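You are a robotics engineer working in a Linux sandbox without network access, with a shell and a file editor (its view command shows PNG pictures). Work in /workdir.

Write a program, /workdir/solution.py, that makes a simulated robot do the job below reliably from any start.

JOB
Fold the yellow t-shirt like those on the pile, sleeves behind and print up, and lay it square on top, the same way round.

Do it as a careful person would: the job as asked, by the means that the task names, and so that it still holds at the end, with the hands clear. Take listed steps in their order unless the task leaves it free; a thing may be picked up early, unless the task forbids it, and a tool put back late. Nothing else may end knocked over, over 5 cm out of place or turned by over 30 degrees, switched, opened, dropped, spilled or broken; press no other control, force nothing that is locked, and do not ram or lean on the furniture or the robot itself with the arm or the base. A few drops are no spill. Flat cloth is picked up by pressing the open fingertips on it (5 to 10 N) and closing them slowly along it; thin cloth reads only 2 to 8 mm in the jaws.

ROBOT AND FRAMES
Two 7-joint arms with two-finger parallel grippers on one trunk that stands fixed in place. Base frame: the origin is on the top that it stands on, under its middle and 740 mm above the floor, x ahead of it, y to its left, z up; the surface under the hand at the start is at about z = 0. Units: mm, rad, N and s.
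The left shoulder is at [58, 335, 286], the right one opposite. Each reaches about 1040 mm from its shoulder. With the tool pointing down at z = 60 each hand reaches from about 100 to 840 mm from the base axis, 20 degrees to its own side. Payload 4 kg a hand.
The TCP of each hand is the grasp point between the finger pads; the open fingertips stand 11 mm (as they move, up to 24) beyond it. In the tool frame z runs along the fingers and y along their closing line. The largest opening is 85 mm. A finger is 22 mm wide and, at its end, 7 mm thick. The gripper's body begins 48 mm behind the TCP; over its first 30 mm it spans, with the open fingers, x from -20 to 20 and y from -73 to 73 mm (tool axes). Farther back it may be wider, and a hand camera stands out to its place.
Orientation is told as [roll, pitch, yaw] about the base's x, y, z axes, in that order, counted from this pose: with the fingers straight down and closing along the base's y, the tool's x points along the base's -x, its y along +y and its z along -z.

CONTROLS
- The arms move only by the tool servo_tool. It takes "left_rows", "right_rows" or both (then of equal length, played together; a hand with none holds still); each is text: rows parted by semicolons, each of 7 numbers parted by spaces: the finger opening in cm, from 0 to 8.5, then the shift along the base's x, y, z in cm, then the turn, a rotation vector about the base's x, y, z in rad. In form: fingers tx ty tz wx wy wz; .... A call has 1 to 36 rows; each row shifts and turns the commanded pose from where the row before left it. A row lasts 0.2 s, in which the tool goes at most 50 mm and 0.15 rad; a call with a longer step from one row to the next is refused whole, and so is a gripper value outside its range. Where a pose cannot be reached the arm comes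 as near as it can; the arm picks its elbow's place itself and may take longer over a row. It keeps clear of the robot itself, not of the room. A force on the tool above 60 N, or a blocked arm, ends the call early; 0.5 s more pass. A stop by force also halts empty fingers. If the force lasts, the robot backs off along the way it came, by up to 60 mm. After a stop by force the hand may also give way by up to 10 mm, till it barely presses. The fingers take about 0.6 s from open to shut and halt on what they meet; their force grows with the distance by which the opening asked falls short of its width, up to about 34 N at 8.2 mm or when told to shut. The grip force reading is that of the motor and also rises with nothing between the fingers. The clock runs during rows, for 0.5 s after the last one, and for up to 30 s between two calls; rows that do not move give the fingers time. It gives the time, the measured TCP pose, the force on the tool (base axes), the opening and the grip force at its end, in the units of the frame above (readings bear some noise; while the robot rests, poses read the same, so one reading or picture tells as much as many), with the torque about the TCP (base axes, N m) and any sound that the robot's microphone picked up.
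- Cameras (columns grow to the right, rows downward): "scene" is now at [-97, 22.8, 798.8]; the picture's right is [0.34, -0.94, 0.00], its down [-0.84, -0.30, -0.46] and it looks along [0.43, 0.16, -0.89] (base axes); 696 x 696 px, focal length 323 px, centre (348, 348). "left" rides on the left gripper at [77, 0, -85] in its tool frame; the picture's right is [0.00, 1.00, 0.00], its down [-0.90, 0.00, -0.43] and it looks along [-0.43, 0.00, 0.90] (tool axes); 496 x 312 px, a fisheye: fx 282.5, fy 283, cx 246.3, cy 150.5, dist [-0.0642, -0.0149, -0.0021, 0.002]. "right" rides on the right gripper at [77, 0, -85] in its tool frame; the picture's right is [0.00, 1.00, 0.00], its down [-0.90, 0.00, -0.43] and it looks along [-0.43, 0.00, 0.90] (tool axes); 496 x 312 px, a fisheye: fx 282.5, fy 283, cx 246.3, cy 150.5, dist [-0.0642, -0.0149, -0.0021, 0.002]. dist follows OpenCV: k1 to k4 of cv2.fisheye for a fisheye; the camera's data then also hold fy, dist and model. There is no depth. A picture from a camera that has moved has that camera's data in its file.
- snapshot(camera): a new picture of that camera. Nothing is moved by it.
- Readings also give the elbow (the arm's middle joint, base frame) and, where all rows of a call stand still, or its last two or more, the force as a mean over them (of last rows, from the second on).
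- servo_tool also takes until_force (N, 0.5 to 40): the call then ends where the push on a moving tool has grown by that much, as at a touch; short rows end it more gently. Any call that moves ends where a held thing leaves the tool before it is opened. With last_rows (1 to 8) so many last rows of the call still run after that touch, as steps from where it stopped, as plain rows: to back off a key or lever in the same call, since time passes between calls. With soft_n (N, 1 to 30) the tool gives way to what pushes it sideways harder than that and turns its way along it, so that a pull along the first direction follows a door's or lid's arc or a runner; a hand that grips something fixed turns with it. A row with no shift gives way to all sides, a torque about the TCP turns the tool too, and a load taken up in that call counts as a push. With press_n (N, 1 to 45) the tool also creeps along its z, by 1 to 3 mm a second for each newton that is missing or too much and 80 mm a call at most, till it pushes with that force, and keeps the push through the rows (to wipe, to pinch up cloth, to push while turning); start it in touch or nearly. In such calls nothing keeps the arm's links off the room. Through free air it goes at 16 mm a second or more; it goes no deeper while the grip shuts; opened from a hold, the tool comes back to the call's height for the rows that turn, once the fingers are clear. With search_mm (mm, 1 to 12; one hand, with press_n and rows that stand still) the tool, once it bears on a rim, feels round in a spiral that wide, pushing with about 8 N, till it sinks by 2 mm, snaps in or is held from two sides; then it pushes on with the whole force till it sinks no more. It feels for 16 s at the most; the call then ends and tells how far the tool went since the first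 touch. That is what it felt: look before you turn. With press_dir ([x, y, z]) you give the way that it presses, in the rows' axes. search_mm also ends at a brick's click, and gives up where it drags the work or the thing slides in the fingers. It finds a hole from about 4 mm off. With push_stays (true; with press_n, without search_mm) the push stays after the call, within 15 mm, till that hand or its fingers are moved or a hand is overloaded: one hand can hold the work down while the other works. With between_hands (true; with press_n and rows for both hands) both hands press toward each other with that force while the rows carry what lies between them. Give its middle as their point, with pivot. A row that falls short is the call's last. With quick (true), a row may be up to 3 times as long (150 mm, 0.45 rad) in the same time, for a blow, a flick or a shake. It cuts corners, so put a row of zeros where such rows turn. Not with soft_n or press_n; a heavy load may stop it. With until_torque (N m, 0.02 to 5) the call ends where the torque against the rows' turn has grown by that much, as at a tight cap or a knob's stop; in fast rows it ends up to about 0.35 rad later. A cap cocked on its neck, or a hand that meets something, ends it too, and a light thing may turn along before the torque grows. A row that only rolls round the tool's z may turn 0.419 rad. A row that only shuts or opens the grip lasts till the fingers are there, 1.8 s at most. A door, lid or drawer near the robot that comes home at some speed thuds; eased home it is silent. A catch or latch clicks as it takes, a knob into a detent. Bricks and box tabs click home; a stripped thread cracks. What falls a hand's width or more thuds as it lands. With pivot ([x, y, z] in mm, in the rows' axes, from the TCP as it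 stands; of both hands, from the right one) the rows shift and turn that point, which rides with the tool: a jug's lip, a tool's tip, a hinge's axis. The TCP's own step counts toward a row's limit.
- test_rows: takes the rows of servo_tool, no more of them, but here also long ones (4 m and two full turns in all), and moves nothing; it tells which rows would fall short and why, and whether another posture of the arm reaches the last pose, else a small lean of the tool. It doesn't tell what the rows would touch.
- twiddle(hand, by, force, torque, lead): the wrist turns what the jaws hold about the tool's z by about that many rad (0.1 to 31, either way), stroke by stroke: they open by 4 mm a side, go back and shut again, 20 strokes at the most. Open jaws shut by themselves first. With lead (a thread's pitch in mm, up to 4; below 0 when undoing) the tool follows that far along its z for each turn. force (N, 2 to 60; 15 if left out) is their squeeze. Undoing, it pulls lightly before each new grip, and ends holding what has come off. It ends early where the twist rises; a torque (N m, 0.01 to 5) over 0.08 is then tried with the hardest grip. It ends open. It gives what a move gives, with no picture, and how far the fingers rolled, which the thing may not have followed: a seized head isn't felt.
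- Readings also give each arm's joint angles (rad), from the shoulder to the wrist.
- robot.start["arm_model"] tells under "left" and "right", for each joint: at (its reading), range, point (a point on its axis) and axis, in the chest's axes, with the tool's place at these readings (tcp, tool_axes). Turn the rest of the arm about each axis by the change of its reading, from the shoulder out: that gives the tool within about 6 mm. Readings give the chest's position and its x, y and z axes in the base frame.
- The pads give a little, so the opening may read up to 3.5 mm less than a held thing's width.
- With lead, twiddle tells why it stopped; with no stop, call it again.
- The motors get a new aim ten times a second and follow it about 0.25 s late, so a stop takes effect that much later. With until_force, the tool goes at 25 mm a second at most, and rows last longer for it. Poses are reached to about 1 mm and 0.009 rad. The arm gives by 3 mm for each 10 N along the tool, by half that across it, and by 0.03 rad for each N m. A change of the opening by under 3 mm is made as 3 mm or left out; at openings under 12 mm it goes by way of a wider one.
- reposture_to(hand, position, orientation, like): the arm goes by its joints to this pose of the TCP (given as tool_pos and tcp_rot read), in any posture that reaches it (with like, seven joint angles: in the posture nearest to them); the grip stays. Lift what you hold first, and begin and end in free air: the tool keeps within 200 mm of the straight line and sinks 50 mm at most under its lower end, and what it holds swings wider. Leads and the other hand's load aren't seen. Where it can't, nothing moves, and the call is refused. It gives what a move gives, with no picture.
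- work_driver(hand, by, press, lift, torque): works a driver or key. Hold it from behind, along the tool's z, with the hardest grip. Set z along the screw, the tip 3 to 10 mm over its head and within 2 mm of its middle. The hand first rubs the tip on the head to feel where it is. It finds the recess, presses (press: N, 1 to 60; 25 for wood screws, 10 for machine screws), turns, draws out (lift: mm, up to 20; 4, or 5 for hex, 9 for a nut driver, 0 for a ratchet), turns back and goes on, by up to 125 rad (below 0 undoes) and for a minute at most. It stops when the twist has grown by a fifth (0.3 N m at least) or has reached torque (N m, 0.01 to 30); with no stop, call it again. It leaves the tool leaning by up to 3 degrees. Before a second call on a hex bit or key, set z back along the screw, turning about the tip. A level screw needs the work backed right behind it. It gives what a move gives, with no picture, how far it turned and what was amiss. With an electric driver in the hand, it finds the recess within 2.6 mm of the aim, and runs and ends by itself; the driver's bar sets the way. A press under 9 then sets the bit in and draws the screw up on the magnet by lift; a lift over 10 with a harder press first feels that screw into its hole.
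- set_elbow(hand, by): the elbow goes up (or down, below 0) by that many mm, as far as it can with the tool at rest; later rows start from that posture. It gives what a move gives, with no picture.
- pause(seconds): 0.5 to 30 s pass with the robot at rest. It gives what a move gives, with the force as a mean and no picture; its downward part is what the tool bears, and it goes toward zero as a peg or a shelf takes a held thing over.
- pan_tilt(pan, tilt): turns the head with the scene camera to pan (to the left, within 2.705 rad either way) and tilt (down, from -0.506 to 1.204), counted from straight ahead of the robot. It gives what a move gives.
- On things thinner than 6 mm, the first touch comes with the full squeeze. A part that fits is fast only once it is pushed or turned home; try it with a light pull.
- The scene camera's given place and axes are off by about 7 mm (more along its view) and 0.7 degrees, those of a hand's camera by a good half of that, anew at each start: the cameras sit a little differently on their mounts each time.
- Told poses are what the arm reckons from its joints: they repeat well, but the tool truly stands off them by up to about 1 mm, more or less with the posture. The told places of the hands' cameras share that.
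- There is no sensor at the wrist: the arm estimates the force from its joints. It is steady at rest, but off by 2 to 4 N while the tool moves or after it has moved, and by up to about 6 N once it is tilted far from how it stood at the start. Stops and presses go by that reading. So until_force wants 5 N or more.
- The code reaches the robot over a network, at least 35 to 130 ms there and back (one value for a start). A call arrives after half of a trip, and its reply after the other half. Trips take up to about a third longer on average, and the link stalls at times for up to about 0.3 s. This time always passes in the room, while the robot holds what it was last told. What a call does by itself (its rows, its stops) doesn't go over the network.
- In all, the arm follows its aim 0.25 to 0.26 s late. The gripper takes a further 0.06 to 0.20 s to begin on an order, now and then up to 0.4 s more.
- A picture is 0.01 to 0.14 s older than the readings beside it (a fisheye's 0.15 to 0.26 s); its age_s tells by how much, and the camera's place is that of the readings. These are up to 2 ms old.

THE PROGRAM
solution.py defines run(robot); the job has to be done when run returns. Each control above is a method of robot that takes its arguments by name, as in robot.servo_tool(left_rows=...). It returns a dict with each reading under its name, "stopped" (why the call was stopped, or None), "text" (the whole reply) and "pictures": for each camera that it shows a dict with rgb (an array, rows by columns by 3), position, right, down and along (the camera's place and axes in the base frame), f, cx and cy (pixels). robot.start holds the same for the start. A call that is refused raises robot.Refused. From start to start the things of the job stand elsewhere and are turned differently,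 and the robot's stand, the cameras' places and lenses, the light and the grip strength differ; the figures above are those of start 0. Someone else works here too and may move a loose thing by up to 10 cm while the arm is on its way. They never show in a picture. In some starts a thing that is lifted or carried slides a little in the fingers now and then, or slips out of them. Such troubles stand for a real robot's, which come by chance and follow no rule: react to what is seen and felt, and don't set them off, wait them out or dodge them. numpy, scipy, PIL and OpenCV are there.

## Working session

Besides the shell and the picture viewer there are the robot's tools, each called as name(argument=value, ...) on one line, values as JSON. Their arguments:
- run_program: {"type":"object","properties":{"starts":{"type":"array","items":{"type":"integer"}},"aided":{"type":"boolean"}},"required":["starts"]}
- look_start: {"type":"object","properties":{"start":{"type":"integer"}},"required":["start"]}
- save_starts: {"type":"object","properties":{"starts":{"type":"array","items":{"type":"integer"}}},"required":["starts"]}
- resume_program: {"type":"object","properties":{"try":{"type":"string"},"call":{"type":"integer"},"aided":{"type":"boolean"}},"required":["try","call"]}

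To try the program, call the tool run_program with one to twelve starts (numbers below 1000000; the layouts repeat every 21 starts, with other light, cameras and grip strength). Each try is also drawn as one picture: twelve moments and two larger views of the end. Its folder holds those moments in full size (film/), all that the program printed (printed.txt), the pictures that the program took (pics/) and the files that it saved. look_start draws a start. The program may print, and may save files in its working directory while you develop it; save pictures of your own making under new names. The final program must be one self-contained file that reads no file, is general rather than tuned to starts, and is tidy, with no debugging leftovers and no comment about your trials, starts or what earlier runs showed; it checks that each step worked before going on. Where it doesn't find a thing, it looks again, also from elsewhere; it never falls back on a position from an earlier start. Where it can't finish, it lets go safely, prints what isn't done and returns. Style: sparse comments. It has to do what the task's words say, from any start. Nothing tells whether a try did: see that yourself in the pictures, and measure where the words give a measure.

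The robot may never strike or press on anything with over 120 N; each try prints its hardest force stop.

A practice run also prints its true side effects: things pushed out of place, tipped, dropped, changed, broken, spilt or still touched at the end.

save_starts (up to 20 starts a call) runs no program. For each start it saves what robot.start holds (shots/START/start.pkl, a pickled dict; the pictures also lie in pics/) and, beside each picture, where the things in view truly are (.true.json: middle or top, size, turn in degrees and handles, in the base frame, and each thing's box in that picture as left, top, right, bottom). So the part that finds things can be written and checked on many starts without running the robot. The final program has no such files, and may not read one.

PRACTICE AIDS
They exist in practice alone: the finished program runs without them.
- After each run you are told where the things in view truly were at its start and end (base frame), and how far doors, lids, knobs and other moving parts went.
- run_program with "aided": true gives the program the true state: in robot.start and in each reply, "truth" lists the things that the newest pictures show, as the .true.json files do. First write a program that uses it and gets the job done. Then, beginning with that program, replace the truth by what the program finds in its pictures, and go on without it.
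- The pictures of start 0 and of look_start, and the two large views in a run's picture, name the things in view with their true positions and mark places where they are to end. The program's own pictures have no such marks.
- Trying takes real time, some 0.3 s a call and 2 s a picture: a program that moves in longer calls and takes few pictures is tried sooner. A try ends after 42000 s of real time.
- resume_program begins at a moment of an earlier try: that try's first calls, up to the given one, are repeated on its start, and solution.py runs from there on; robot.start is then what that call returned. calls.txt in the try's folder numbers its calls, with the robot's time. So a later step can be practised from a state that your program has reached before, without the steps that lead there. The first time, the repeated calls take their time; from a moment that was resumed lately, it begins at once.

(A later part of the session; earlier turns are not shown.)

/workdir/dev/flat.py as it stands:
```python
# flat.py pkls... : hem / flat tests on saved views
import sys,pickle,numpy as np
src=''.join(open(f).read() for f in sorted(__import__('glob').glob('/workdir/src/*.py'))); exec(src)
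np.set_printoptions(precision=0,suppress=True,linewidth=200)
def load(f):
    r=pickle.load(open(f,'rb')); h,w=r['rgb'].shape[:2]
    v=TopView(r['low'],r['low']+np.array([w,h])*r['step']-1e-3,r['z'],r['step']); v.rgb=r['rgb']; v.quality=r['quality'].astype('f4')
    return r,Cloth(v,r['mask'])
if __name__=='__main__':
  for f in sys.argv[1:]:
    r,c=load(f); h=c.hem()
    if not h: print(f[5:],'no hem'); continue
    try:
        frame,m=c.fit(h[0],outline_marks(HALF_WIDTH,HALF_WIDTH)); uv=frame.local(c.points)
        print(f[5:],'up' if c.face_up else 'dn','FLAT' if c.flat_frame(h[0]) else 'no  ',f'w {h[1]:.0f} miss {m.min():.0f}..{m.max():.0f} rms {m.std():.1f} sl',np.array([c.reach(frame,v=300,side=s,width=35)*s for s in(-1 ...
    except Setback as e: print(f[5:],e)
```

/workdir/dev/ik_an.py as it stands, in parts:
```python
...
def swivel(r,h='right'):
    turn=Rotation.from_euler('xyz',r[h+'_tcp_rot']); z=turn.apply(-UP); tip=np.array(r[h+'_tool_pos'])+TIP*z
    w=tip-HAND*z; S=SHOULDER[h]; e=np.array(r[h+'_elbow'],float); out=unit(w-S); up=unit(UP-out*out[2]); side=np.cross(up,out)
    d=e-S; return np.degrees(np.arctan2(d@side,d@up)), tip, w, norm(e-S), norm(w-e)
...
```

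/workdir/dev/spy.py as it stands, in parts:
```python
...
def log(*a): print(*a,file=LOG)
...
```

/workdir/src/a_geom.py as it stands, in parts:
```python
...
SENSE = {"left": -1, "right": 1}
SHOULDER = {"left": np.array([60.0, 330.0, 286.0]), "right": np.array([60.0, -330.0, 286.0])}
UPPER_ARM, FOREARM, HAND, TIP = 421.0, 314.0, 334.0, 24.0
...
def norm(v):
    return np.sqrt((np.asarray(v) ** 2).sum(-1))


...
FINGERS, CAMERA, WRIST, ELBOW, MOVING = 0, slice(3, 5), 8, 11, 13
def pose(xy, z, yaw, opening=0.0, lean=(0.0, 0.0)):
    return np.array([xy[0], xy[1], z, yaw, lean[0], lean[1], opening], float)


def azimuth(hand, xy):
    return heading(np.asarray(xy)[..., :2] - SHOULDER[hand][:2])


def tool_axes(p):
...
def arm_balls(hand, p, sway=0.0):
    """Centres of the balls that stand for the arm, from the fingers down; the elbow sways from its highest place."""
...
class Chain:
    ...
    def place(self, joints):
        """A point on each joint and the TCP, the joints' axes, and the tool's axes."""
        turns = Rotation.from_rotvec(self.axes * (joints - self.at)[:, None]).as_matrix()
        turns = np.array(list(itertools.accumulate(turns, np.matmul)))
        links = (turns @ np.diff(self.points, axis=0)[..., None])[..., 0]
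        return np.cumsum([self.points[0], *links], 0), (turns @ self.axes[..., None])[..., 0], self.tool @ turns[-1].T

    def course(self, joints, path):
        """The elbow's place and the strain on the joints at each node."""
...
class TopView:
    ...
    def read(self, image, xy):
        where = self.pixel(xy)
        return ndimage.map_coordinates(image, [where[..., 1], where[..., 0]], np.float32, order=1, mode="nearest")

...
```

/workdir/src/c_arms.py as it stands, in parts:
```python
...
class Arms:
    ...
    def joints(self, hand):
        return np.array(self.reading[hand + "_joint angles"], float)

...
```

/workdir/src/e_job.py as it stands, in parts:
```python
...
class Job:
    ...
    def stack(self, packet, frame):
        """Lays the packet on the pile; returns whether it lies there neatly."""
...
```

```bash
cd /workdir && sed -n '/== fold call/,$p' runs/019_start150/log.txt | head -12 | cut -c1-220; grep -B8 "== can_fold" runs/019_start150/log.txt | head -10 | cut -c1-200; echo; sed -n '/== fold call/,$p' /tmp/m_start87/log.txt | head -8 | cut -c1-220; cat > /tmp/t2.py <<'E'
import sys; sys.path.insert(0,'/workdir/dev')
from flat import *
np.set_printoptions(precision=2)
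st=pickle.load(open('shots/3/start.pkl','rb'))
class R: start=st
a=Arms(R); C=a.chains['left']; q=a.joints('left'); p0=a.pose('left')
home=pose((358.3,78.8),200,azimuth('left',np.array([358.3,78.8])),85)
t=np.array([458,-74,121.]); p=pose(t,121,azimuth('left',t)-1.1)
path=np.array([p0,home,p]); E,_=C.course(q,path); print(E,norm(E-arm_balls('left',path)[:,ELBOW]))
E
python3 /tmp/t2.py
```

```text
== fold call 60
== side_folds call 60
PLAN call 61 cpu 0.6 r [ 253.9 -293. ] -> [ 184.6 -227.7] maxlean 0.40 pinchlean [-0.2 -0.2] l [ 478.6 -116.5] -> [353.2   1.7] maxlean 0.12 pinchlean [0.1 0.1] costs [0.8]
  [62] t=154.1 (946) 4q l:[458 -74 121] y-1.1 q7 0.6 l[0. 0.] el147 w38.4 F1 r:[ 292 -378  119] y0.6 q7 0.5 l[-0. -0.] el16 w38.1 F2 STOPPED stopped in row 4 (left hand): the arm was blocked; the commanded pose is now th
!! fold Setback stopped in row 4 (left hand): the arm was blocked; the commanded pose is now the measured one
  [63] t=156.3 (950) 6q l:[357  79 200] y0.0 q7 -0.0 l[0. 0.] el17 w84.8 F3 r:[ 358 -582  200] y-0.0 q7 0.0 l[0. 0.] el5 w85.1 F3 
  [66] t=159.8 (956) 4q l:[293 -74 304] y-0.0 q7 -0.1 l[ 0.1 -0.2] el25 w84.8 F2 
  [68] t=162.9 (961) 4q l:[177 108 306] y-0.0 q7 0.2 l[ 0.1 -0.2] el42 w84.8 F1 
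  [70] t=165.3 (966) 4q l:[358  80 199] y-0.0 q7 -0.0 l[-0.  0.] el14 w84.8 F1 
SHIRT 06_shirt call 70 t=165.3 centre [290.7 -62.6] area 143 up False [[255, -327, 8], [27, -114, 6], [243, 121, 1], [469, -100, 1]] [424, 91, 2] 26.0
  fit [ 143.4 -219.1] 46.8 miss -6..4
== can_fold call 70
  [47] t=131.3 (893) 35 l:[  62 -114    5] y0.8 q7 -0.9 l[-0.  0.] el30 w4.0 F1 r:[ 252 -305    9] y-0.9 q7 -0.6 l[-0.3  0.1] el28 w3.2 F3 
  [48] t=133.6 (908) 5 l:[  36 -143   97] y0.8 q7 -0.9 l[ 0. -0.] el29 w24.0 F1 r:[ 228 -332  102] y-0.8 q7 -0.8 l[-0.3  0. ] el9 w24.3 F3 
  [49] t=136.3 (912) 5q l:[358  78 200] y0.0 q7 -0.0 l[-0.  0.] el10 w85.1 F3 r:[ 357 -581  200] y0.0 q7 0.0 l[ 0. -0.] el4 w85.1 F2 
  [52] t=139.7 (918) 4q l:[224  -4 305] y-0.0 q7 0.1 l[ 0.2 -0.4] el22 w85.1 F2 
  [54] t=142.9 (923) 4q l:[154  93 306] y0.0 q7 0.1 l[0. 0.] el14 w85.1 F2 
  [56] t=146.1 (930) 4q l:[358  78 201] y0.0 q7 -0.0 l[-0. -0.] el16 w85.1 F2 
SHIRT 05_shirt call 56 t=146.1 centre [290.7 -63.4] area 143 up False [[255, -327, 8], [27, -114, 6], [243, 121, 1], [469, -100, 1]] [424, 91, 2] 26.0
  fit [ 142.7 -219. ] 46.7 miss -6..5
== can_fold call 56
--

== fold call 57
== side_folds call 57
PLAN call 58 cpu 2.2 l [188.7 178.7] -> [309.1 146.3] maxlean 0.36 pinchlean [0.1 0.3] r [ 47.9 -81.8] -> [ 269.5 -141.3] maxlean 0.38 pinchlean [-0.4 -0.1] costs [21.3 22.  30.4 11.5]
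  [59] t=74.0 (75) 9q l:[170 184  94] y-0.9 q7 0.5 l[-0.   0.2] el29 w38.0 F0 r:[ 45 -63  95] y-1.5 q7 -1.0 l[-0.4 -0. ] el97 w38.0 F0 
  [60] t=74.9 (75) 2 l:[170 184  11] y-0.9 q7 0.1 l[0.1 0.3] el21 w38.0 F0 r:[ 45 -63  11] y-1.5 q7 -1.1 l[-0.4 -0.1] el106 w38.0 F0 
  [61] t=77.4 (75) 10p l:[189 179  11] y-1.0 q7 0.1 l[0.1 0.3] el20 w4.0 F0 r:[ 48 -82  11] y-1.5 q7 -1.1 l[-0.4 -0.1] el106 w4.0 F0 
  [62] t=79.9 (75) 10 l:[309 146  13] y-1.2 q7 0.6 l[0.  0.2] el36 w4.0 F0 r:[ 269 -141   13] y-0.6 q7 -0.6 l[-0.2 -0. ] el77 w4.0 F0 
  [63] t=81.4 (75) 5 l:[344 137 102] y-1.2 q7 0.9 l[0.  0.1] el45 w24.0 F0 r:[ 304 -151  102] y-0.5 q7 -0.6 l[-0.1 -0. ] el59 w24.0 F0 
[[236.53 170.96 632.81]
 [125.33 223.91 687.56]
 [248.82 115.46 594.33]] [ 7.29 39.17 16.08]
```

```bash
cd /workdir && cat dev/x_ik.py | head -40; cat > dev/swivel.py <<'E'
import sys,re,glob; sys.path.insert(0,'/workdir/dev')
from flat import *
np.set_printoptions(precision=2)
pat=r'([lr]):\[([^\]]*)\] y(\S+) q7 (\S+) l\[([^\]]*)\] el(\d+)'
st=pickle.load(open('shots/3/start.pkl','rb'))
class R: start=st
a=Arms(R)
def solve(hand,p,q):
    C=a.chains[hand]; goal=np.stack(tool_axes(p))
    for _ in range(12):
        P,X,T=C.place(q); m=np.r_[(p[:3]-TIP*goal[2]-P[-1])/1000,np.cross(T,goal).sum(0)/2]; J=np.c_[np.cross(X,P[-1]-P[:-1])/1000,X]
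        q=q+J@np.linalg.solve(J.T@J+1e-4*np.eye(6),m)*.6
    return q
out=[]
for d in sorted(glob.glob('runs/01[89]_start*')):
    prev={};fresh=False
    for l in open(d+'/log.txt'):
        if l.startswith('PLAN'): fresh=True
        if 'repos' in l: h=l.split()[2]; prev[h]=prev[h][:2]+(0,) if h in prev else None
        ms=re.findall(pat,l)
        for m in ms:
            hand={'l':'left','r':'right'}[m[0]]; t=np.array(m[1].split(),float); p=pose(t,t[2],azimuth(hand,t)+float(m[2]),0,np.array(m[4].split(),float))
            if fresh and prev.get(hand) is not None and prev[hand][2]<25 and abs(prev[hand][0][2]-200)<5:
                p0=prev[hand][0]; az=azimuth(hand,p0); q=solve(hand,p0,np.array([SENSE[hand]*az,.3,0,1.5,0,1.3,0]))
                for x in np.linspace(p0,p,14)[1:]: q=solve(hand,x,q)
                e=a.chains[hand].place(q)[0][3]
                out.append((d[5:],l.split()[0],hand[0],np.degrees(azimuth(hand,t))*-SENSE[hand],norm(t[:2]-SHOULDER[hand][:2]),float(m[2])*-SENSE[hand],q[6],float(m[3]),norm(e-arm_balls(hand,p)[ELBOW]),float(m[5]),len(ms)))
            prev[hand]=(p,float(m[3]),float(m[5]))
        if ms: fresh=False
A=np.array([o[3:] for o in out]); err=A[:,4]-A[:,3]
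print(len(A),np.percentile(np.abs(err),[50,80,95,99]))
for o in sorted(out,key=lambda o:-abs(o[6]-o[7]))[:30]: print(*o[:3],'az %.0f r %.0f y %.1f q7 pred %.2f act %.1f el pred %.0f act %.0f n%d'%o[3:])
for lo in range(-120,90,20):
    m=(A[:,0]>=lo)&(A[:,0]<lo+20)
    if m.any(): print(lo,m.sum(),'mean err %.2f sd %.2f'%(err[m].mean(),err[m].std()))
E
python3 dev/swivel.py
```

```text
def run(robot):
    robot=Spy(robot); job=Job(robot); A=job.arms; rec=[]; h='right'; B=SHOULDER[h][:2]; v=variant()%4
    def note(tag): rec.append((tag,dict((k,x) for k,x in A.reading.items() if k not in('pictures','truth','arm_model'))))
    def P(r,az,z,dy=0,lean=(0,0)): return pose(B+r*way(az),z,az+dy,85,lean)
    def go(tag,p,n,quick=False):
        a=A.pose(h)
        for q in np.linspace(a,p,n+1)[1:]: A.follow({h:q[None]},quick=quick); note(tag)
    def still(tag,n=3):
        for i in range(n): A.play({h:[[8.5,0,0,0,0,0,0]]*4}); note(tag)
    def elbow(by):
        A.reading=robot.set_elbow(hand=h,by=by); note(f'set{by}'); log('set',by,A.reading['time'],A.reading['text'][:150].replace('\n','/'))
    try:
        note('start'); go('init',P(480,.2,200),6); still('still'); elbow(200)
        if v==0:
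            go('yaw+',P(480,.2,200,2.4),8); still('still'); go('yaw-',P(480,.2,200,-2.4),16); go('yaw0',P(480,.2,200),8)
            for a in np.arange(.2,1.01,.2): go('az',P(480,a,200),1)
            for a in np.arange(.8,-.61,-.2): go('az',P(480,a,200),1)
        if v==1:
            go('lean',P(480,.2,200,0,(0,.6)),5); still('still'); go('lean',P(480,.2,200,0,(0,-.6)),10); go('lean',P(480,.2,200),5)
            elbow(-40); still('still'); go('out',P(620,.2,100),5); go('in',P(320,.2,100),8); go('out',P(480,.2,200),5); elbow(200)
        if v==2:
            go('in',P(310,.2,250),4)
            for a in np.arange(.2,1.21,.2): go('az',P(310,a,250),1)
            go('out',P(500,1.0,200),5); elbow(200); go('in',P(400,1.0,250),2)
            for a in np.arange(.8,-.61,-.2): go('az',P(400,a,250),1)
            go('out',P(560,-.6,150),4)
            A.reading=robot.reposture_to(hand=h,position=A.reading[h+'_tool_pos'],orientation=A.reading[h+'_tcp_rot'],like=[.6,.6,0,1.3,0,1.3,0]); note('repos'); log(A.reading['time'],A.reading['text'][:200])
        if v==3:
            for k in range(2):
                go('quick',P(500,1.0,100,1.8),1,True); go('slow',P(450,.3,440,1),1); go('slow',P(600,.8,100,-1),1); go('quick',P(400,-.6,220),1,True)
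            still('still'); elbow(200)
            go('body',P(420,1.25,285),8); go('body',P(560,1.35,285),4); go('back',P(400,.2,220),8)
    except Exception: log(traceback.format_exc())
    pickle.dump((rec,robot.start['arm_model']),open('ik.pkl','wb'))
501 [0.06 0.17 0.48 0.79]
019_start87 [136] r az -101 r 219 y 0.9 q7 pred 0.03 act -1.1 el pred 128 act 113 n2
018_start24 [73] r az -87 r 399 y -0.3 q7 pred -0.48 act 0.6 el pred 186 act 118 n2
019_start147 [91] l az -86 r 241 y 2.3 q7 pred -1.55 act -2.6 el pred 127 act 63 n2
019_start105 [104] r az -46 r 372 y 2.4 q7 pred -2.38 act -1.5 el pred 3 act 206 n2
019_start84 [116] r az -49 r 355 y 2.4 q7 pred -2.41 act -1.6 el pred 8 act 187 n2
018_start30 [82] r az -86 r 599 y -0.2 q7 pred 0.69 act -0.1 el pred 97 act 52 n2
018_start40 [134] r az -10 r 342 y 2.5 q7 pred -2.41 act -1.7 el pred 11 act 184 n2
019_start87 [33] r az -6 r 514 y 2.0 q7 pred -1.89 act -1.2 el pred 20 act 228 n2
018_start25 [87] r az -91 r 549 y -1.8 q7 pred 1.59 act 0.9 el pred 81 act 153 n2
019_start42 [164] l az -89 r 586 y -0.6 q7 pred 1.15 act 0.5 el pred 194 act 228 n1
019_start45 [27] r az -3 r 524 y 2.3 q7 pred -2.14 act -1.5 el pred 35 act 231 n2
019_start150 [204] r az -23 r 542 y 2.3 q7 pred -2.23 act -1.6 el pred 11 act 258 n2
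018_start23 [134] r az -71 r 498 y 2.6 q7 pred -2.53 act -1.9 el pred 4 act 156 n2
019_start150 [29] r az -7 r 519 y 2.0 q7 pred -1.89 act -1.3 el pred 20 act 238 n2
019_start108 [29] r az -6 r 525 y 2.0 q7 pred -1.89 act -1.3 el pred 21 act 235 n2
018_start37 [136] l az 6 r 394 y 2.0 q7 pred -1.87 act -1.3 el pred 21 act 160 n2
019_start105 [104] l az -45 r 363 y 2.4 q7 pred -2.54 act -2.0 el pred 34 act 53 n2
019_start147 [103] r az -66 r 275 y 2.8 q7 pred -2.53 act -2.0 el pred 29 act 43 n2
018_start28 [101] l az 9 r 527 y 2.0 q7 pred -1.83 act -1.3 el pred 37 act 207 n2
018_start30 [96] l az 26 r 262 y -2.7 q7 pred 2.33 act 1.8 el pred 68 act 180 n2
019_start63 [86] r az -84 r 265 y 2.7 q7 pred -2.70 act -2.2 el pred 53 act 18 n2
018_start28 [58] r az -51 r 627 y 2.4 q7 pred -2.30 act -1.8 el pred 23 act 206 n2
018_start33 [191] l az -88 r 183 y 2.3 q7 pred -2.90 act -2.4 el pred 147 act 24 n2
019_start150 [221] l az -88 r 328 y 1.7 q7 pred -1.29 act -0.8 el pred 13 act 80 n2
019_start63 [102] l az -47 r 367 y 2.4 q7 pred -2.39 act -1.9 el pred 35 act 31 n2
018_start22 [55] l az 35 r 240 y -2.7 q7 pred 2.28 act 1.8 el pred 60 act 181 n2
019_start66 [141] r az -31 r 138 y -1.8 q7 pred 2.27 act 1.8 el pred 145 act 254 n2
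018_start30 [200] l az 34 r 252 y -2.8 q7 pred 2.16 act 1.7 el pred 60 act 180 n2
018_start23 [217] l az 12 r 523 y 1.8 q7 pred -1.64 act -1.2 el pred 33 act 183 n2
019_start129 [31] r az -7 r 526 y 1.7 q7 pred -1.63 act -1.2 el pred 10 act 147 n2
-120 1 mean err -1.13 sd 0.00
-100 100 mean err 0.06 sd 0.26
-80 95 mean err 0.05 sd 0.14
-60 99 mean err -0.01 sd 0.20
-40 75 mean err -0.03 sd 0.16
-20 53 mean err 0.07 sd 0.21
0 49 mean err 0.06 sd 0.15
20 20 mean err -0.02 sd 0.21
40 9 mean err 0.08 sd 0.12
```

```bash
cd /workdir && cat dev/ik_fit.py | head -60; grep -B3 -A5 "^  \[29\]" runs/019_start108/log.txt | cut -c1-220
```

```text
import sys,pickle,numpy as np
np.set_printoptions(precision=2,suppress=True,linewidth=200)
exec(open('/workdir/src/a_geom.py').read())
class Chain:
    def __init__(s,m,chest):
        s.at=np.array(m['at']); s.points=np.array(m['point'])+chest; s.axes=unit(np.array(m['axis'])); s.tcp=np.array(m['tcp'])+chest; s.tool=np.array(m['tool_axes'])
    def fk(s,q):
        turns=Rotation.from_rotvec(s.axes*(q-s.at)[:,None]).as_matrix(); R=np.eye(3); t=np.zeros(3); P=[];A=[]
        for turn,p,a in zip(turns,s.points,s.axes):
            P.append(R@p+t);A.append(R@a); t=t+R@(p-turn@p); R=R@turn
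        return np.array(P),np.array(A),R@s.tcp+t,R@s.tool.T
    def step(s,q,pos,rot,W=np.ones(7)):
        for _ in range(2):
            P,A,tcp,R=s.fk(q); e=np.r_[(pos-tcp)/1000,Rotation.from_matrix(rot@R.T).as_rotvec()]
            J=np.c_[np.cross(A,tcp-P)/1000,A].T*W
            q=q+W*(J.T@np.linalg.solve(J@J.T+1e-5*np.eye(6),e))
        return q
def tp(r,h='right'): return np.array(r[h+'_tool_pos']),Rotation.from_euler('xyz',r[h+'_tcp_rot'])
if __name__=='__main__':
  D=np.diag([-1,1,-1.])
  for s in (15,36,57,78):
    rec,am=pickle.load(open(f'/workdir/runs/013_start{s}/ik.pkl','rb')); C=Chain(am['right'],np.array(rec[0][1]['chest position'])); q=np.array(rec[0][1]['right_joint angles'])
    print('==',s)
    for k,((_,a),(tag,b)) in enumerate(zip(rec,rec[1:])):
        qb=np.array(b['right_joint angles'])
        if tag.startswith(('set','repos','quick','slow')): q=qb; continue
        (pa,ra),(pb,rb)=tp(a),tp(b); d=(rb*ra.inv()).as_rotvec()
        for t in np.linspace(0,1,6)[1:]: q=C.step(q,pa+(pb-pa)*t,(Rotation.from_rotvec(d*t)*ra).as_matrix()@D)
        if k+2==len(rec) or rec[k+2][0]!=tag: print(tag,q-qb,norm(C.fk(q)[0][3]-b['right_elbow']).round(),norm(C.fk(qb)[0][3]-b['right_elbow']).round())
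== t2 call 27 
LAY 4.5:[424.  72.]@-135 4.9:[384.  32.]@-135 5.7:[344.  92.]@-120
PLAN call 28 cpu 1.9 r [ 564.3 -267.1] -> [578.1 -82.1] maxlean 0.12 pinchlean [0. 0.] l [227.3   9.4] -> [269.9 226.1] maxlean 0.40 pinchlean [0. 0.] costs [1.4]
  [29] t=67.2 (320) 5q l:[214  21  90] y-1.1 q7 0.7 l[0. 0.] el72 w38.4 F3 r:[ 582 -275   91] y-2.0 q7 -1.3 l[-0. -0.] el235 w38.0 F1 
  [30] t=69.0 (330) 2 l:[211  20   7] y-1.1 q7 0.6 l[-0. -0.] el66 w38.4 F3 r:[ 583 -272    7] y-2.0 q7 -1.2 l[ 0. -0.] el241 w38.0 F2 
  [31] t=72.0 (380) 10p l:[226   8   2] y-1.1 q7 0.6 l[ 0. -0.] el68 w2.8 F10 r:[ 567 -266    3] y-2.1 q7 -1.2 l[0. 0.] el245 w2.0 F8 
  [32] t=79.0 (485) 31 l:[269 228  11] y-1.8 q7 0.5 l[0.1 0.4] el49 w2.4 F3 r:[576 -82   6] y-2.5 q7 -1.6 l[-0.   0.1] el203 w2.0 F1 
  [33] t=81.4 (503) 5 l:[296 251 101] y-2.0 q7 0.9 l[0.1 0.2] el62 w23.6 F3 r:[602 -57  99] y-2.5 q7 -1.8 l[0.  0.1] el179 w24.0 F1 
  [34] t=84.2 (507) 7q l:[358  79 200] y0.0 q7 0.1 l[-0. -0.] el10 w85.2 F3 r:[ 359 -581  200] y0.0 q7 -0.1 l[ 0. -0.] el32 w85.2 F1 
```

```bash
cd /workdir && cat > /tmp/t3.py <<'E'
import sys; sys.path.insert(0,'/workdir/dev')
from flat import *
np.set_printoptions(precision=2)
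for s in (78,15,36,57):
    rec,am=pickle.load(open(f'/workdir/runs/013_start{s}/ik.pkl','rb'))
    st=pickle.load(open(f'shots/15/start.pkl','rb')); st['arm_model']=am
    class R: start=st
    a=Arms(R); C=a.chains['right']; print('==',s)
    for (_,x),(tag,y) in zip(rec,rec[1:]):
        if tag.startswith(('set','repos','still')) or (s!=78 and tag not in('yaw+','yaw-')): continue
        a.reading=x; p0=a.pose('right'); q=a.joints('right'); a.reading=y; p1=a.pose('right')
        E,_=C.course(q,np.array([p0,p1])); b=arm_balls('right',p1)[ELBOW]
        print(tag,'y %.1f'%(p1[3]-azimuth('right',p1)),'q',a.joints('right'),'pred sway %.0f actual %.0f miss %.0f'%(norm(E[-1]-b),norm(y['right_elbow']-b),norm(E[-1]-y['right_elbow'])))
E
python3 /tmp/t3.py
```

```text
== 78
init y 1.9 q [ 0.83  0.43  0.09  1.48 -0.04  1.24  1.93] pred sway 7 actual 5 miss 2
init y 1.5 q [ 0.81  0.41  0.24  1.53 -0.1   1.21  1.61] pred sway 19 actual 21 miss 3
init y 1.1 q [ 0.78  0.41  0.35  1.57 -0.15  1.19  1.27] pred sway 37 actual 35 miss 2
init y 0.8 q [ 0.73  0.44  0.46  1.57 -0.2   1.19  0.95] pred sway 51 actual 49 miss 2
init y 0.4 q [ 0.7   0.47  0.6   1.57 -0.28  1.19  0.64] pred sway 67 actual 69 miss 2
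init y 0.0 q [ 0.65  0.54  0.73  1.53 -0.37  1.22  0.33] pred sway 90 actual 92 miss 3
quick y 1.8 q [ 0.68  0.71 -0.53  1.57  0.41  0.98  1.46] pred sway 89 actual 93 miss 4
slow y 1.0 q [ 0.17  0.37 -0.21  0.9   0.08  1.87  0.95] pred sway 22 actual 23 miss 2
slow y -1.0 q [ 0.83  0.85  0.06  1.15 -0.05  1.15 -0.96] pred sway 3 actual 2 miss 1
quick y 0.0 q [-0.28  0.29  0.41  1.76 -0.12  1.12  0.13] pred sway 31 actual 32 miss 1
quick y 1.8 q [ 0.68  0.7  -0.52  1.58  0.4   0.97  1.46] pred sway 93 actual 91 miss 3
slow y 1.0 q [ 0.19  0.38 -0.21  0.9   0.08  1.87  0.94] pred sway 21 actual 23 miss 3
slow y -1.0 q [ 0.84  0.84  0.09  1.16 -0.07  1.14 -0.95] pred sway 5 actual 7 miss 3
quick y 0.0 q [-0.28  0.29  0.42  1.75 -0.13  1.13  0.14] pred sway 35 actual 34 miss 2
body y 0.1 q [-0.15  0.13  0.34  1.91 -0.05  1.1   0.15] pred sway 11 actual 11 miss 1
body y 0.1 q [-0.03  0.01  0.23  2.01 -0.01  1.12  0.12] pred sway 5 actual 5 miss 1
body y 0.1 q [ 0.11 -0.07  0.07  2.06  0.01  1.16  0.05] pred sway 8 actual 8 miss 2
body y -0.0 q [ 0.25 -0.1  -0.1   2.06 -0.01  1.19 -0.01] pred sway 2 actual 1 miss 1
body y -0.1 q [ 0.38 -0.07 -0.26  2.   -0.02  1.2  -0.08] pred sway 4 actual 3 miss 1
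body y -0.1 q [ 0.53  0.03 -0.41  1.88  0.02  1.24 -0.15] pred sway 9 actual 10 miss 1
body y -0.1 q [ 0.67  0.17 -0.52  1.72  0.08  1.28 -0.19] pred sway 35 actual 35 miss 0
body y -0.0 q [ 0.85  0.32 -0.55  1.52  0.17  1.35 -0.17] pred sway 61 actual 56 miss 4
body y -0.0 q [ 0.92  0.41 -0.54  1.41  0.21  1.39 -0.19] pred sway 64 actual 64 miss 1
body y -0.0 q [ 0.99  0.49 -0.53  1.28  0.25  1.44 -0.21] pred sway 68 actual 68 miss 1
body y -0.0 q [ 1.05  0.58 -0.53  1.12  0.28  1.5  -0.2 ] pred sway 69 actual 70 miss 1
body y 0.0 q [ 1.12  0.68 -0.51  0.96  0.31  1.57 -0.18] pred sway 66 actual 66 miss 1
back y -0.1 q [ 0.98  0.55 -0.5   1.2   0.25  1.45 -0.24] pred sway 66 actual 66 miss 1
back y -0.1 q [ 0.85  0.44 -0.47  1.4   0.2   1.35 -0.26] pred sway 60 actual 59 miss 1
back y -0.1 q [ 0.72  0.36 -0.43  1.53  0.15  1.29 -0.25] pred sway 50 actual 49 miss 1
back y -0.1 q [ 0.59  0.29 -0.38  1.64  0.11  1.23 -0.22] pred sway 39 actual 39 miss 2
back y -0.1 q [ 0.47  0.25 -0.31  1.72  0.08  1.19 -0.17] pred sway 31 actual 31 miss 2
back y -0.1 q [ 0.35  0.24 -0.24  1.76  0.07  1.16 -0.12] pred sway 25 actual 25 miss 2
back y -0.0 q [ 0.23  0.25 -0.17  1.76  0.04  1.14 -0.06] pred sway 19 actual 20 miss 1
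back y -0.0 q [ 0.12  0.29 -0.1   1.74  0.03  1.12 -0.03] pred sway 15 actual 14 miss 1
== 15
yaw+ y 0.3 q [ 0.37  0.48  0.26  1.52 -0.12  1.16  0.41] pred sway 28 actual 27 miss 1
yaw+ y 0.6 q [ 0.32  0.47  0.18  1.51 -0.09  1.16  0.68] pred sway 18 actual 17 miss 1
yaw+ y 0.9 q [ 0.28  0.48  0.11  1.51 -0.04  1.17  0.94] pred sway 9 actual 8 miss 0
yaw+ y 1.2 q [ 0.21  0.47  0.03  1.51 -0.02  1.16  1.22] pred sway 1 actual 2 miss 0
yaw+ y 1.5 q [ 0.17  0.47 -0.04  1.51  0.02  1.16  1.49] pred sway 11 actual 12 miss 1
yaw+ y 1.8 q [ 0.12  0.48 -0.12  1.51  0.06  1.15  1.75] pred sway 20 actual 21 miss 1
yaw+ y 2.1 q [ 0.07  0.48 -0.19  1.51  0.1   1.16  2.01] pred sway 30 actual 30 miss 1
yaw+ y 2.4 q [ 0.04  0.49 -0.24  1.5   0.12  1.16  2.3 ] pred sway 40 actual 37 miss 3
yaw- y 2.1 q [ 0.08  0.48 -0.18  1.5   0.09  1.16  2.02] pred sway 28 actual 28 miss 1
yaw- y 1.8 q [ 0.12  0.48 -0.11  1.5   0.06  1.16  1.76] pred sway 19 actual 20 miss 0
yaw- y 1.5 q [ 0.16  0.47 -0.05  1.51  0.02  1.15  1.49] pred sway 11 actual 12 miss 1
yaw- y 1.2 q [ 0.21  0.47  0.02  1.51 -0.01  1.15  1.22] pred sway 3 actual 4 miss 1
yaw- y 0.9 q [ 0.25  0.47  0.08  1.52 -0.04  1.16  0.94] pred sway 5 actual 4 miss 1
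yaw- y 0.6 q [ 0.31  0.48  0.18  1.51 -0.09  1.17  0.69] pred sway 13 actual 17 miss 4
yaw- y 0.3 q [ 0.36  0.47  0.25  1.52 -0.12  1.16  0.41] pred sway 26 actual 26 miss 1
yaw- y -0.0 q [ 0.4   0.48  0.31  1.52 -0.15  1.17  0.14] pred sway 34 actual 34 miss 0
yaw- y -0.3 q [ 0.44  0.49  0.38  1.52 -0.19  1.17 -0.13] pred sway 43 actual 42 miss 1
yaw- y -0.6 q [ 0.48  0.49  0.45  1.52 -0.22  1.18 -0.39] pred sway 52 actual 51 miss 1
yaw- y -0.9 q [ 0.55  0.5   0.55  1.53 -0.27  1.19 -0.65] pred sway 61 actual 64 miss 3
yaw- y -1.2 q [ 0.59  0.51  0.61  1.53 -0.31  1.19 -0.92] pred sway 75 actual 74 miss 1
yaw- y -1.5 q [ 0.63  0.53  0.68  1.52 -0.35  1.22 -1.19] pred sway 86 actual 85 miss 0
yaw- y -1.8 q [ 0.67  0.54  0.75  1.54 -0.38  1.21 -1.45] pred sway 96 actual 95 miss 1
yaw- y -2.1 q [ 0.71  0.56  0.83  1.53 -0.42  1.24 -1.72] pred sway 108 actual 108 miss 1
yaw- y -2.4 q [ 0.76  0.59  0.92  1.54 -0.49  1.25 -1.97] pred sway 120 actual 124 miss 4
== 36
== 57
```

```bash
cd /workdir && python3 - <<'E'
s=open('dev/swivel.py').read()
s=s.replace("for x in np.linspace(p0,p,14)[1:]: q=solve(hand,x,q)","q0=q\n                for x in np.linspace(p0,p,14)[1:]: q=solve(hand,x,q)\n                if 'STOPPED' not in l: RT.append(np.r_[np.abs(q-q0)/.2/int(re.search(r'\\) (\\d+)',l)[1]),abs(q[6]-float(m[3])),norm(p[4:6])])")
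s=s.replace("out=[]","out=[];RT=[]")
s=s[:s.index("A=np.array")]+'''
RT=np.array(RT); RT=RT[RT[:,8]<.2]
for j in (6,0,3,1):
  print('joint',j+1)
  for lo in np.arange(0,2.4,.2):
    m=(RT[:,j]>=lo)&(RT[:,j]<lo+.2)&((RT[:,6]<.8)|(j==6))
    if m.any(): print('  rate %.1f n %d err med %.2f max %.2f'%(lo,m.sum(),np.median(RT[m,7]),RT[m,7].max()))
'''
open('/tmp/sw2.py','w').write(s)
E
python3 /tmp/sw2.py
```

```text
joint 7
  rate 0.0 n 44 err med 0.05 max 1.13
  rate 0.2 n 88 err med 0.04 max 1.08
  rate 0.4 n 70 err med 0.05 max 0.23
  rate 0.6 n 48 err med 0.04 max 0.26
  rate 0.8 n 34 err med 0.08 max 1.05
  rate 1.0 n 41 err med 0.07 max 0.46
  rate 1.2 n 21 err med 0.09 max 0.64
  rate 1.4 n 15 err med 0.38 max 0.57
  rate 1.6 n 14 err med 0.25 max 0.43
  rate 1.8 n 12 err med 0.54 max 0.88
  rate 2.0 n 5 err med 0.54 max 0.81
joint 1
  rate 0.0 n 61 err med 0.04 max 1.13
  rate 0.2 n 69 err med 0.04 max 0.17
  rate 0.4 n 50 err med 0.05 max 0.17
  rate 0.6 n 26 err med 0.04 max 0.18
  rate 0.8 n 40 err med 0.05 max 1.08
  rate 1.0 n 4 err med 0.03 max 0.06
joint 4
  rate 0.0 n 134 err med 0.05 max 1.08
  rate 0.2 n 87 err med 0.05 max 1.13
  rate 0.4 n 17 err med 0.05 max 0.14
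  rate 0.6 n 12 err med 0.04 max 0.06
joint 2
  rate 0.0 n 166 err med 0.05 max 0.26
  rate 0.2 n 77 err med 0.04 max 1.08
  rate 0.4 n 7 err med 0.03 max 1.13
```

```bash
cd /workdir; for s in 63 84 66 87; do echo "-- $s"; tac runs/019_start$s/log.txt | sed -n '/HANG end/,/== stackings/p' | tac | grep -v "test:" | cut -c1-190; done
```

```text
-- 63
== stackings call 100
PLAN call 101 cpu 2.0 r [335.  -61.2] -> [350.2 391. ] maxlean 0.73 pinchlean [0.  0.2] l [328.7  61. ] -> [340.6 513. ] maxlean 0.12 pinchlean [-0.  -0.1] costs [1.8]
  [102] t=224.0 (1376) 6q l:[309  61  91] y2.4 q7 -1.9 l[-0.  -0.1] el31 w38.4 F0 r:[316 -61  92] y0.8 q7 0.7 l[0.  0.2] el93 w38.4 F1 
  [103] t=225.0 (1385) 2 l:[310  61   9] y2.4 q7 -1.7 l[-0.  -0.1] el15 w38.4 F3 r:[316 -61  11] y0.8 q7 0.6 l[-0.   0.3] el83 w38.4 F2 
  [104] t=227.5 (1454) 10p l:[329  60   8] y2.4 q7 -1.7 l[-0.  -0.1] el19 w7.7 F9 r:[333 -61   9] y0.8 q7 0.6 l[-0.   0.3] el87 w6.8 F11 
HANG shut bar 122 z 9 [-10 180   1] [  5 160   1] [-74  79   9] [29 68  9] [ -3 178  -7]
  [107] t=229.6 (1511) 6 l:[431  61 209] y2.2 q7 -1.9 l[ 0.  -0.1] el38 w6.8 F1 r:[438 -62 209] y0.9 q7 0.9 l[0.  0.2] el101 w3.6 F2 
HANG half bar 123 z 209 [ -49   23 -201] [  40    7 -186] [ -67    8 -124] [  34   -7 -100] [   6  -17 -206]
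  [110] t=230.7 (1537) 2 l:[467  62 287] y2.1 q7 -1.9 l[ 0.  -0.1] el38 w6.8 F1 r:[473 -62 289] y1.0 q7 0.9 l[-0.   0.3] el94 w3.6 F4 
HANG hang bar 124 z 288 [ -51    8 -202] [  41    2 -188] [ -67   -1 -127] [  34  -10 -102] [   3  -38 -208]
  [114] t=235.4 (1650) 12 l:[121 495 287] y0.4 q7 -1.1 l[-0.  -0.1] el240 w6.8 F1 r:[129 373 292] y0.1 q7 0.2 l[-0.6  0.4] el91 w3.6 F3 
HANG over bar 123 z 289 [ -44   22 -204] [  43   16 -190] [ -62    4 -133] [  29   -3 -106] [ -10  -10 -207]
  [117] t=237.8 (1696) 4 l:[185 501 183] y0.7 q7 -1.1 l[-0.  0.] el130 w6.8 F1 r:[196 380 187] y0.2 q7 0.3 l[-0.4  0.4] el95 w3.6 F1 
HANG laid bar 122 z 185 [ -51  -44 -146] [  51  -43 -145] [ -63  -37 -117] [  31  -29 -102] [ -10  -72 -183]
  [120] t=240.6 (1746) 5 l:[341 513  52] y1.0 q7 -1.7 l[-0. -0.] el124 w7.1 F4 r:[349 391  57] y0.4 q7 0.3 l[-0.   0.4] el73 w3.2 F5 
HANG end bar 122 z 55 [ -47 -178  -12] [  56 -160    0] [ -59 -128   13] [  34 -104    6] [   3 -197  -12]
-- 84
== stackings call 112
PLAN call 115 cpu 2.3 r [311.8 -60.6] -> [358.5 390.8] maxlean 0.73 pinchlean [0. 0.] l [304.1  55.8] -> [348.3 507. ] maxlean 0.12 pinchlean [0. 0.] costs [1.6 8.7 2.6]
  [116] t=242.1 (1357) 6q l:[287  56  91] y2.5 q7 -2.3 l[ 0. -0.] el20 w38.4 F1 r:[293 -62  90] y-2.4 q7 -1.6 l[-0. -0.] el187 w38.4 F3 
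  [117] t=243.1 (1366) 2 l:[285  56   8] y2.5 q7 -2.3 l[-0.  0.] el19 w38.4 F3 r:[293 -61   8] y-2.4 q7 -1.4 l[-0. -0.] el183 w38.4 F5 
  [118] t=245.6 (1427) 10p l:[303  55   8] y2.4 q7 -2.2 l[-0. -0.] el19 w6.5 F11 r:[312 -59   8] y-2.4 q7 -1.4 l[0. 0.] el182 w8.2 F11 
HANG shut bar 114 z 8 [ 14 151   7] [  1 152   1] [-78  99  18] [52 83  3] [  2 189  -6]
  [121] t=248.3 (1493) 6 l:[410  60 213] y2.3 q7 -2.2 l[-0.  0.] el23 w5.4 F0 r:[419 -58 215] y-2.2 q7 -1.6 l[ 0. -0.] el167 w4.8 F2 
HANG half bar 119 z 214 [ -45   11 -183] [  23   20 -181] [ -72    7 -144] [  51  -14 -125] [   4  -12 -211]
  [124] t=249.5 (1518) 2 l:[450  60 295] y2.2 q7 -2.1 l[-0.  0.] el24 w5.4 F1 r:[457 -57 294] y-2.1 q7 -1.7 l[-0.  0.] el151 w4.8 F3 
HANG hang bar 118 z 295 [ -45    8 -185] [  26   11 -181] [ -68    2 -149] [  52  -23 -124] [   6  -34 -217]
  [128] t=254.5 (1633) 12 l:[120 486 297] y0.4 q7 -1.1 l[ 0.  -0.1] el237 w5.4 F2 r:[129 370 300] y-3.0 q7 -2.5 l[-0.6  0.4] el70 w4.8 F2 
HANG over bar 117 z 298 [ -44   20 -187] [  22   27 -180] [ -66    9 -153] [  41  -18 -129] [  -9  -22 -215]
  [131] t=256.1 (1666) 4 l:[189 493 189] y0.7 q7 -1.1 l[ 0. -0.] el120 w5.4 F1 r:[199 377 195] y-2.9 q7 -2.3 l[-0.5  0.4] el80 w4.8 F3 
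HANG laid bar 117 z 192 [ -42  -46 -150] [  25  -32 -149] [ -64  -26 -140] [  46  -35 -120] [  -1  -80 -190]
  [134] t=258.7 (1723) 5 l:[348 508  53] y1.1 q7 -0.3 l[-0.  0.] el137 w6.5 F6 r:[358 392  58] y-2.7 q7 -2.2 l[-0.1  0.4] el94 w4.8 F5 
HANG end bar 117 z 56 [ -39 -167   -5] [  31 -160   -9] [ -61 -148    0] [  51 -127   15] [   8 -206  -13]
-- 66
== stackings call 156
PLAN call 157 cpu 0.7 r [350.6 -90.5] -> [ 316.8 -487.2] maxlean 0.71 pinchlean [-0.4  0.4] l [257.3   0.3] -> [ 439.5 -530.7] maxlean 1.01 pinchlean [ 0.2 -0.2] costs [10.5]
  [158] t=341.5 (1738) 12q l:[243 -14  96] y0.3 q7 -0.6 l[ 0.3 -0. ] el36 w38.4 F1 r:[ 336 -105   95] y1.7 q7 1.8 l[-0.4  0.4] el170 w38.0 F3 
  [159] t=342.9 (1745) 2 l:[244 -13   9] y0.3 q7 -0.5 l[ 0.2 -0.2] el23 w38.4 F2 r:[ 336 -104   13] y1.7 q7 1.8 l[-0.4  0.4] el175 w38.0 F2 
  [160] t=345.5 (1794) 10p l:[258  -3   7] y0.2 q7 -0.5 l[ 0.2 -0.2] el20 w6.1 F10 r:[350 -91  12] y1.7 q7 1.8 l[-0.4  0.4] el174 w7.6 F9 
HANG shut bar 127 z 9 [-13 179  -3] [  5 178  -5] [26 76 11] [-61 103   2] [-14 172  -7]
  [163] t=348.4 (1845) 6 l:[326  72 208] y-0.0 q7 0.0 l[ 0.2 -0.2] el6 w4.8 F3 r:[421 -21 208] y1.6 q7 1.7 l[-0.2  0.4] el142 w6.8 F3 
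HANG half bar 133 z 208 [ -52    2 -201] [  44   12 -187] [  28    6 -115] [ -73   -1 -140] [ -12  -26 -201]
  [166] t=349.9 (1866) 2 l:[353  95 286] y-0.1 q7 0.2 l[ 0.2 -0.2] el10 w4.8 F1 r:[446   3 288] y1.6 q7 1.7 l[-0.1  0.5] el134 w6.5 F3 
HANG hang bar 131 z 287 [ -61   21 -201] [  44   28 -187] [  27   19 -118] [ -77   13 -139] [ -15   -2 -204]
  [170] t=356.1 (1950) 21 l:[ 513 -324  288] y-2.5 q7 2.7 l[ 0.1 -0.6] el41 w4.0 F1 r:[ 391 -279  289] y-0.5 q7 0.7 l[0.5 0.5] el35 w4.4 F5 
HANG over bar 130 z 288 [ -94    4 -207] [ 106   28 -194] [  70   13 -140] [-103   -5 -144] [ -17  -31 -197]
  [173] t=358.1 (1976) 4 l:[ 490 -388  185] y-2.5 q7 2.7 l[-0.  -0.6] el41 w4.0 F3 r:[ 367 -344  185] y-0.3 q7 0.9 l[0.4 0.5] el33 w4.4 F4 
HANG laid bar 130 z 185 [ -93  -33 -183] [ 103  -24 -150] [  74  -19 -131] [-114  -36 -133] [ -15  -58 -183]
  [176] t=360.2 (2013) 5 l:[ 440 -531   61] y-2.4 q7 2.6 l[ 0.2 -0.9] el35 w3.6 F2 r:[ 317 -486   55] y0.2 q7 1.1 l[0.3 0.4] el49 w4.4 F5 
HANG end bar 131 z 58 [-105 -182  -32] [ 104 -134  -11] [  78 -118    0] [-112 -132   -6] [ -10 -190  -15]
-- 87
== stackings call 284
PLAN call 285 cpu 18.9 r [375.5 -95.3] -> [ 325.3 -490.9] maxlean 1.07 pinchlean [-0.3  0.7] l [288.3 -14.4] -> [ 437.5 -530.6] maxlean 0.91 pinchlean [ 0.1 -0.1] costs [100111.9     14.7   
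  [286] t=655.5 (2681) 12q l:[275 -28  92] y0.3 q7 -0.4 l[ 0.1 -0.1] el10 w38.3 F2 r:[ 358 -105   99] y1.4 q7 1.7 l[-0.4  0.6] el220 w38.3 F5 
  [287] t=657.3 (2695) 2 l:[274 -28   9] y0.3 q7 -0.5 l[ 0.1 -0.1] el2 w38.3 F1 r:[ 358 -103   13] y1.4 q7 1.7 l[-0.3  0.7] el229 w38.3 F3 
  [288] t=659.9 (2732) 10p l:[287 -17   8] y0.2 q7 -0.4 l[ 0.1 -0.1] el6 w6.8 F10 r:[374 -94  11] y1.4 q7 1.7 l[-0.3  0.7] el228 w7.9 F11 
HANG shut bar 116 z 10 [ -6 180  -8] [ 18 177  -8] [-25 103   5] [-21  55   3] [  6 163  -8]
  [291] t=662.1 (2764) 6 l:[356  57 206] y-0.0 q7 0.0 l[ 0.3 -0.2] el15 w6.8 F4 r:[444 -26 210] y1.3 q7 1.4 l[-0.2  0.5] el164 w7.6 F4 
HANG half bar 121 z 208 [ -22   20 -188] [   8   21 -196] [ -28   19 -127] [-20   3 -77] [   6  -14 -192]
  [294] t=663.4 (2779) 2 l:[380  79 283] y-0.1 q7 0.2 l[ 0.3 -0.2] el5 w6.8 F3 r:[467  -3 284] y1.3 q7 1.4 l[-0.3  0.5] el145 w7.6 F4 
HANG hang bar 119 z 284 [ -22   20 -189] [  13   22 -196] [ -26   19 -129] [-19   4 -79] [   8  -19 -193]
  [298] t=668.7 (2850) 21 l:[ 508 -327  286] y-2.5 q7 2.2 l[ 0.4 -0.5] el94 w5.9 F3 r:[ 399 -287  285] y-0.8 q7 0.4 l[0.4 0.9] el61 w6.8 F5 
HANG over bar 116 z 285 [ -74   -8 -201] [ 113    4 -194] [  19   -5 -162] [-37  -5 -93] [  15  -33 -176]
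  [301] t=670.4 (2875) 4 l:[ 487 -389  186] y-2.5 q7 2.2 l[ 0.3 -0.5] el87 w5.9 F2 r:[ 375 -349  186] y-0.7 q7 0.4 l[0.3 0.9] el84 w6.8 F5 
HANG laid bar 119 z 186 [ -90  -51 -172] [ 105  -38 -178] [   8  -40 -142] [-42  -4 -98] [  12  -63 -170]
  [304] t=672.3 (2913) 5 l:[ 438 -532   61] y-2.4 q7 1.9 l[ 0.2 -0.9] el100 w5.6 F4 r:[ 326 -490   56] y-0.2 q7 0.6 l[0.3 0.4] el62 w7.6 F4 
HANG end bar 120 z 59 [ -73 -187  -11] [ 120 -150  -53] [  22 -148  -11] [-29 -95  -2] [  34 -171  -16]
```

```bash
cd /workdir && python3 - <<'E'
import cv2,numpy as np
rows=[]
for s in (63,66,87):
    for h in 'lr':
        rows.append(np.hstack([cv2.resize(cv2.imread(f'runs/019_start{s}/s0{k}_{t}_{h}.png')[40:,70:426],None,fx=.85,fy=.85) for k,t in((1,'shut'),(3,'hang'),(4,'over'),(5,'laid'),(6,'end'))]))
cv2.imwrite('v/a.png',np.vstack(rows))
E
```

```text
(no output)
```

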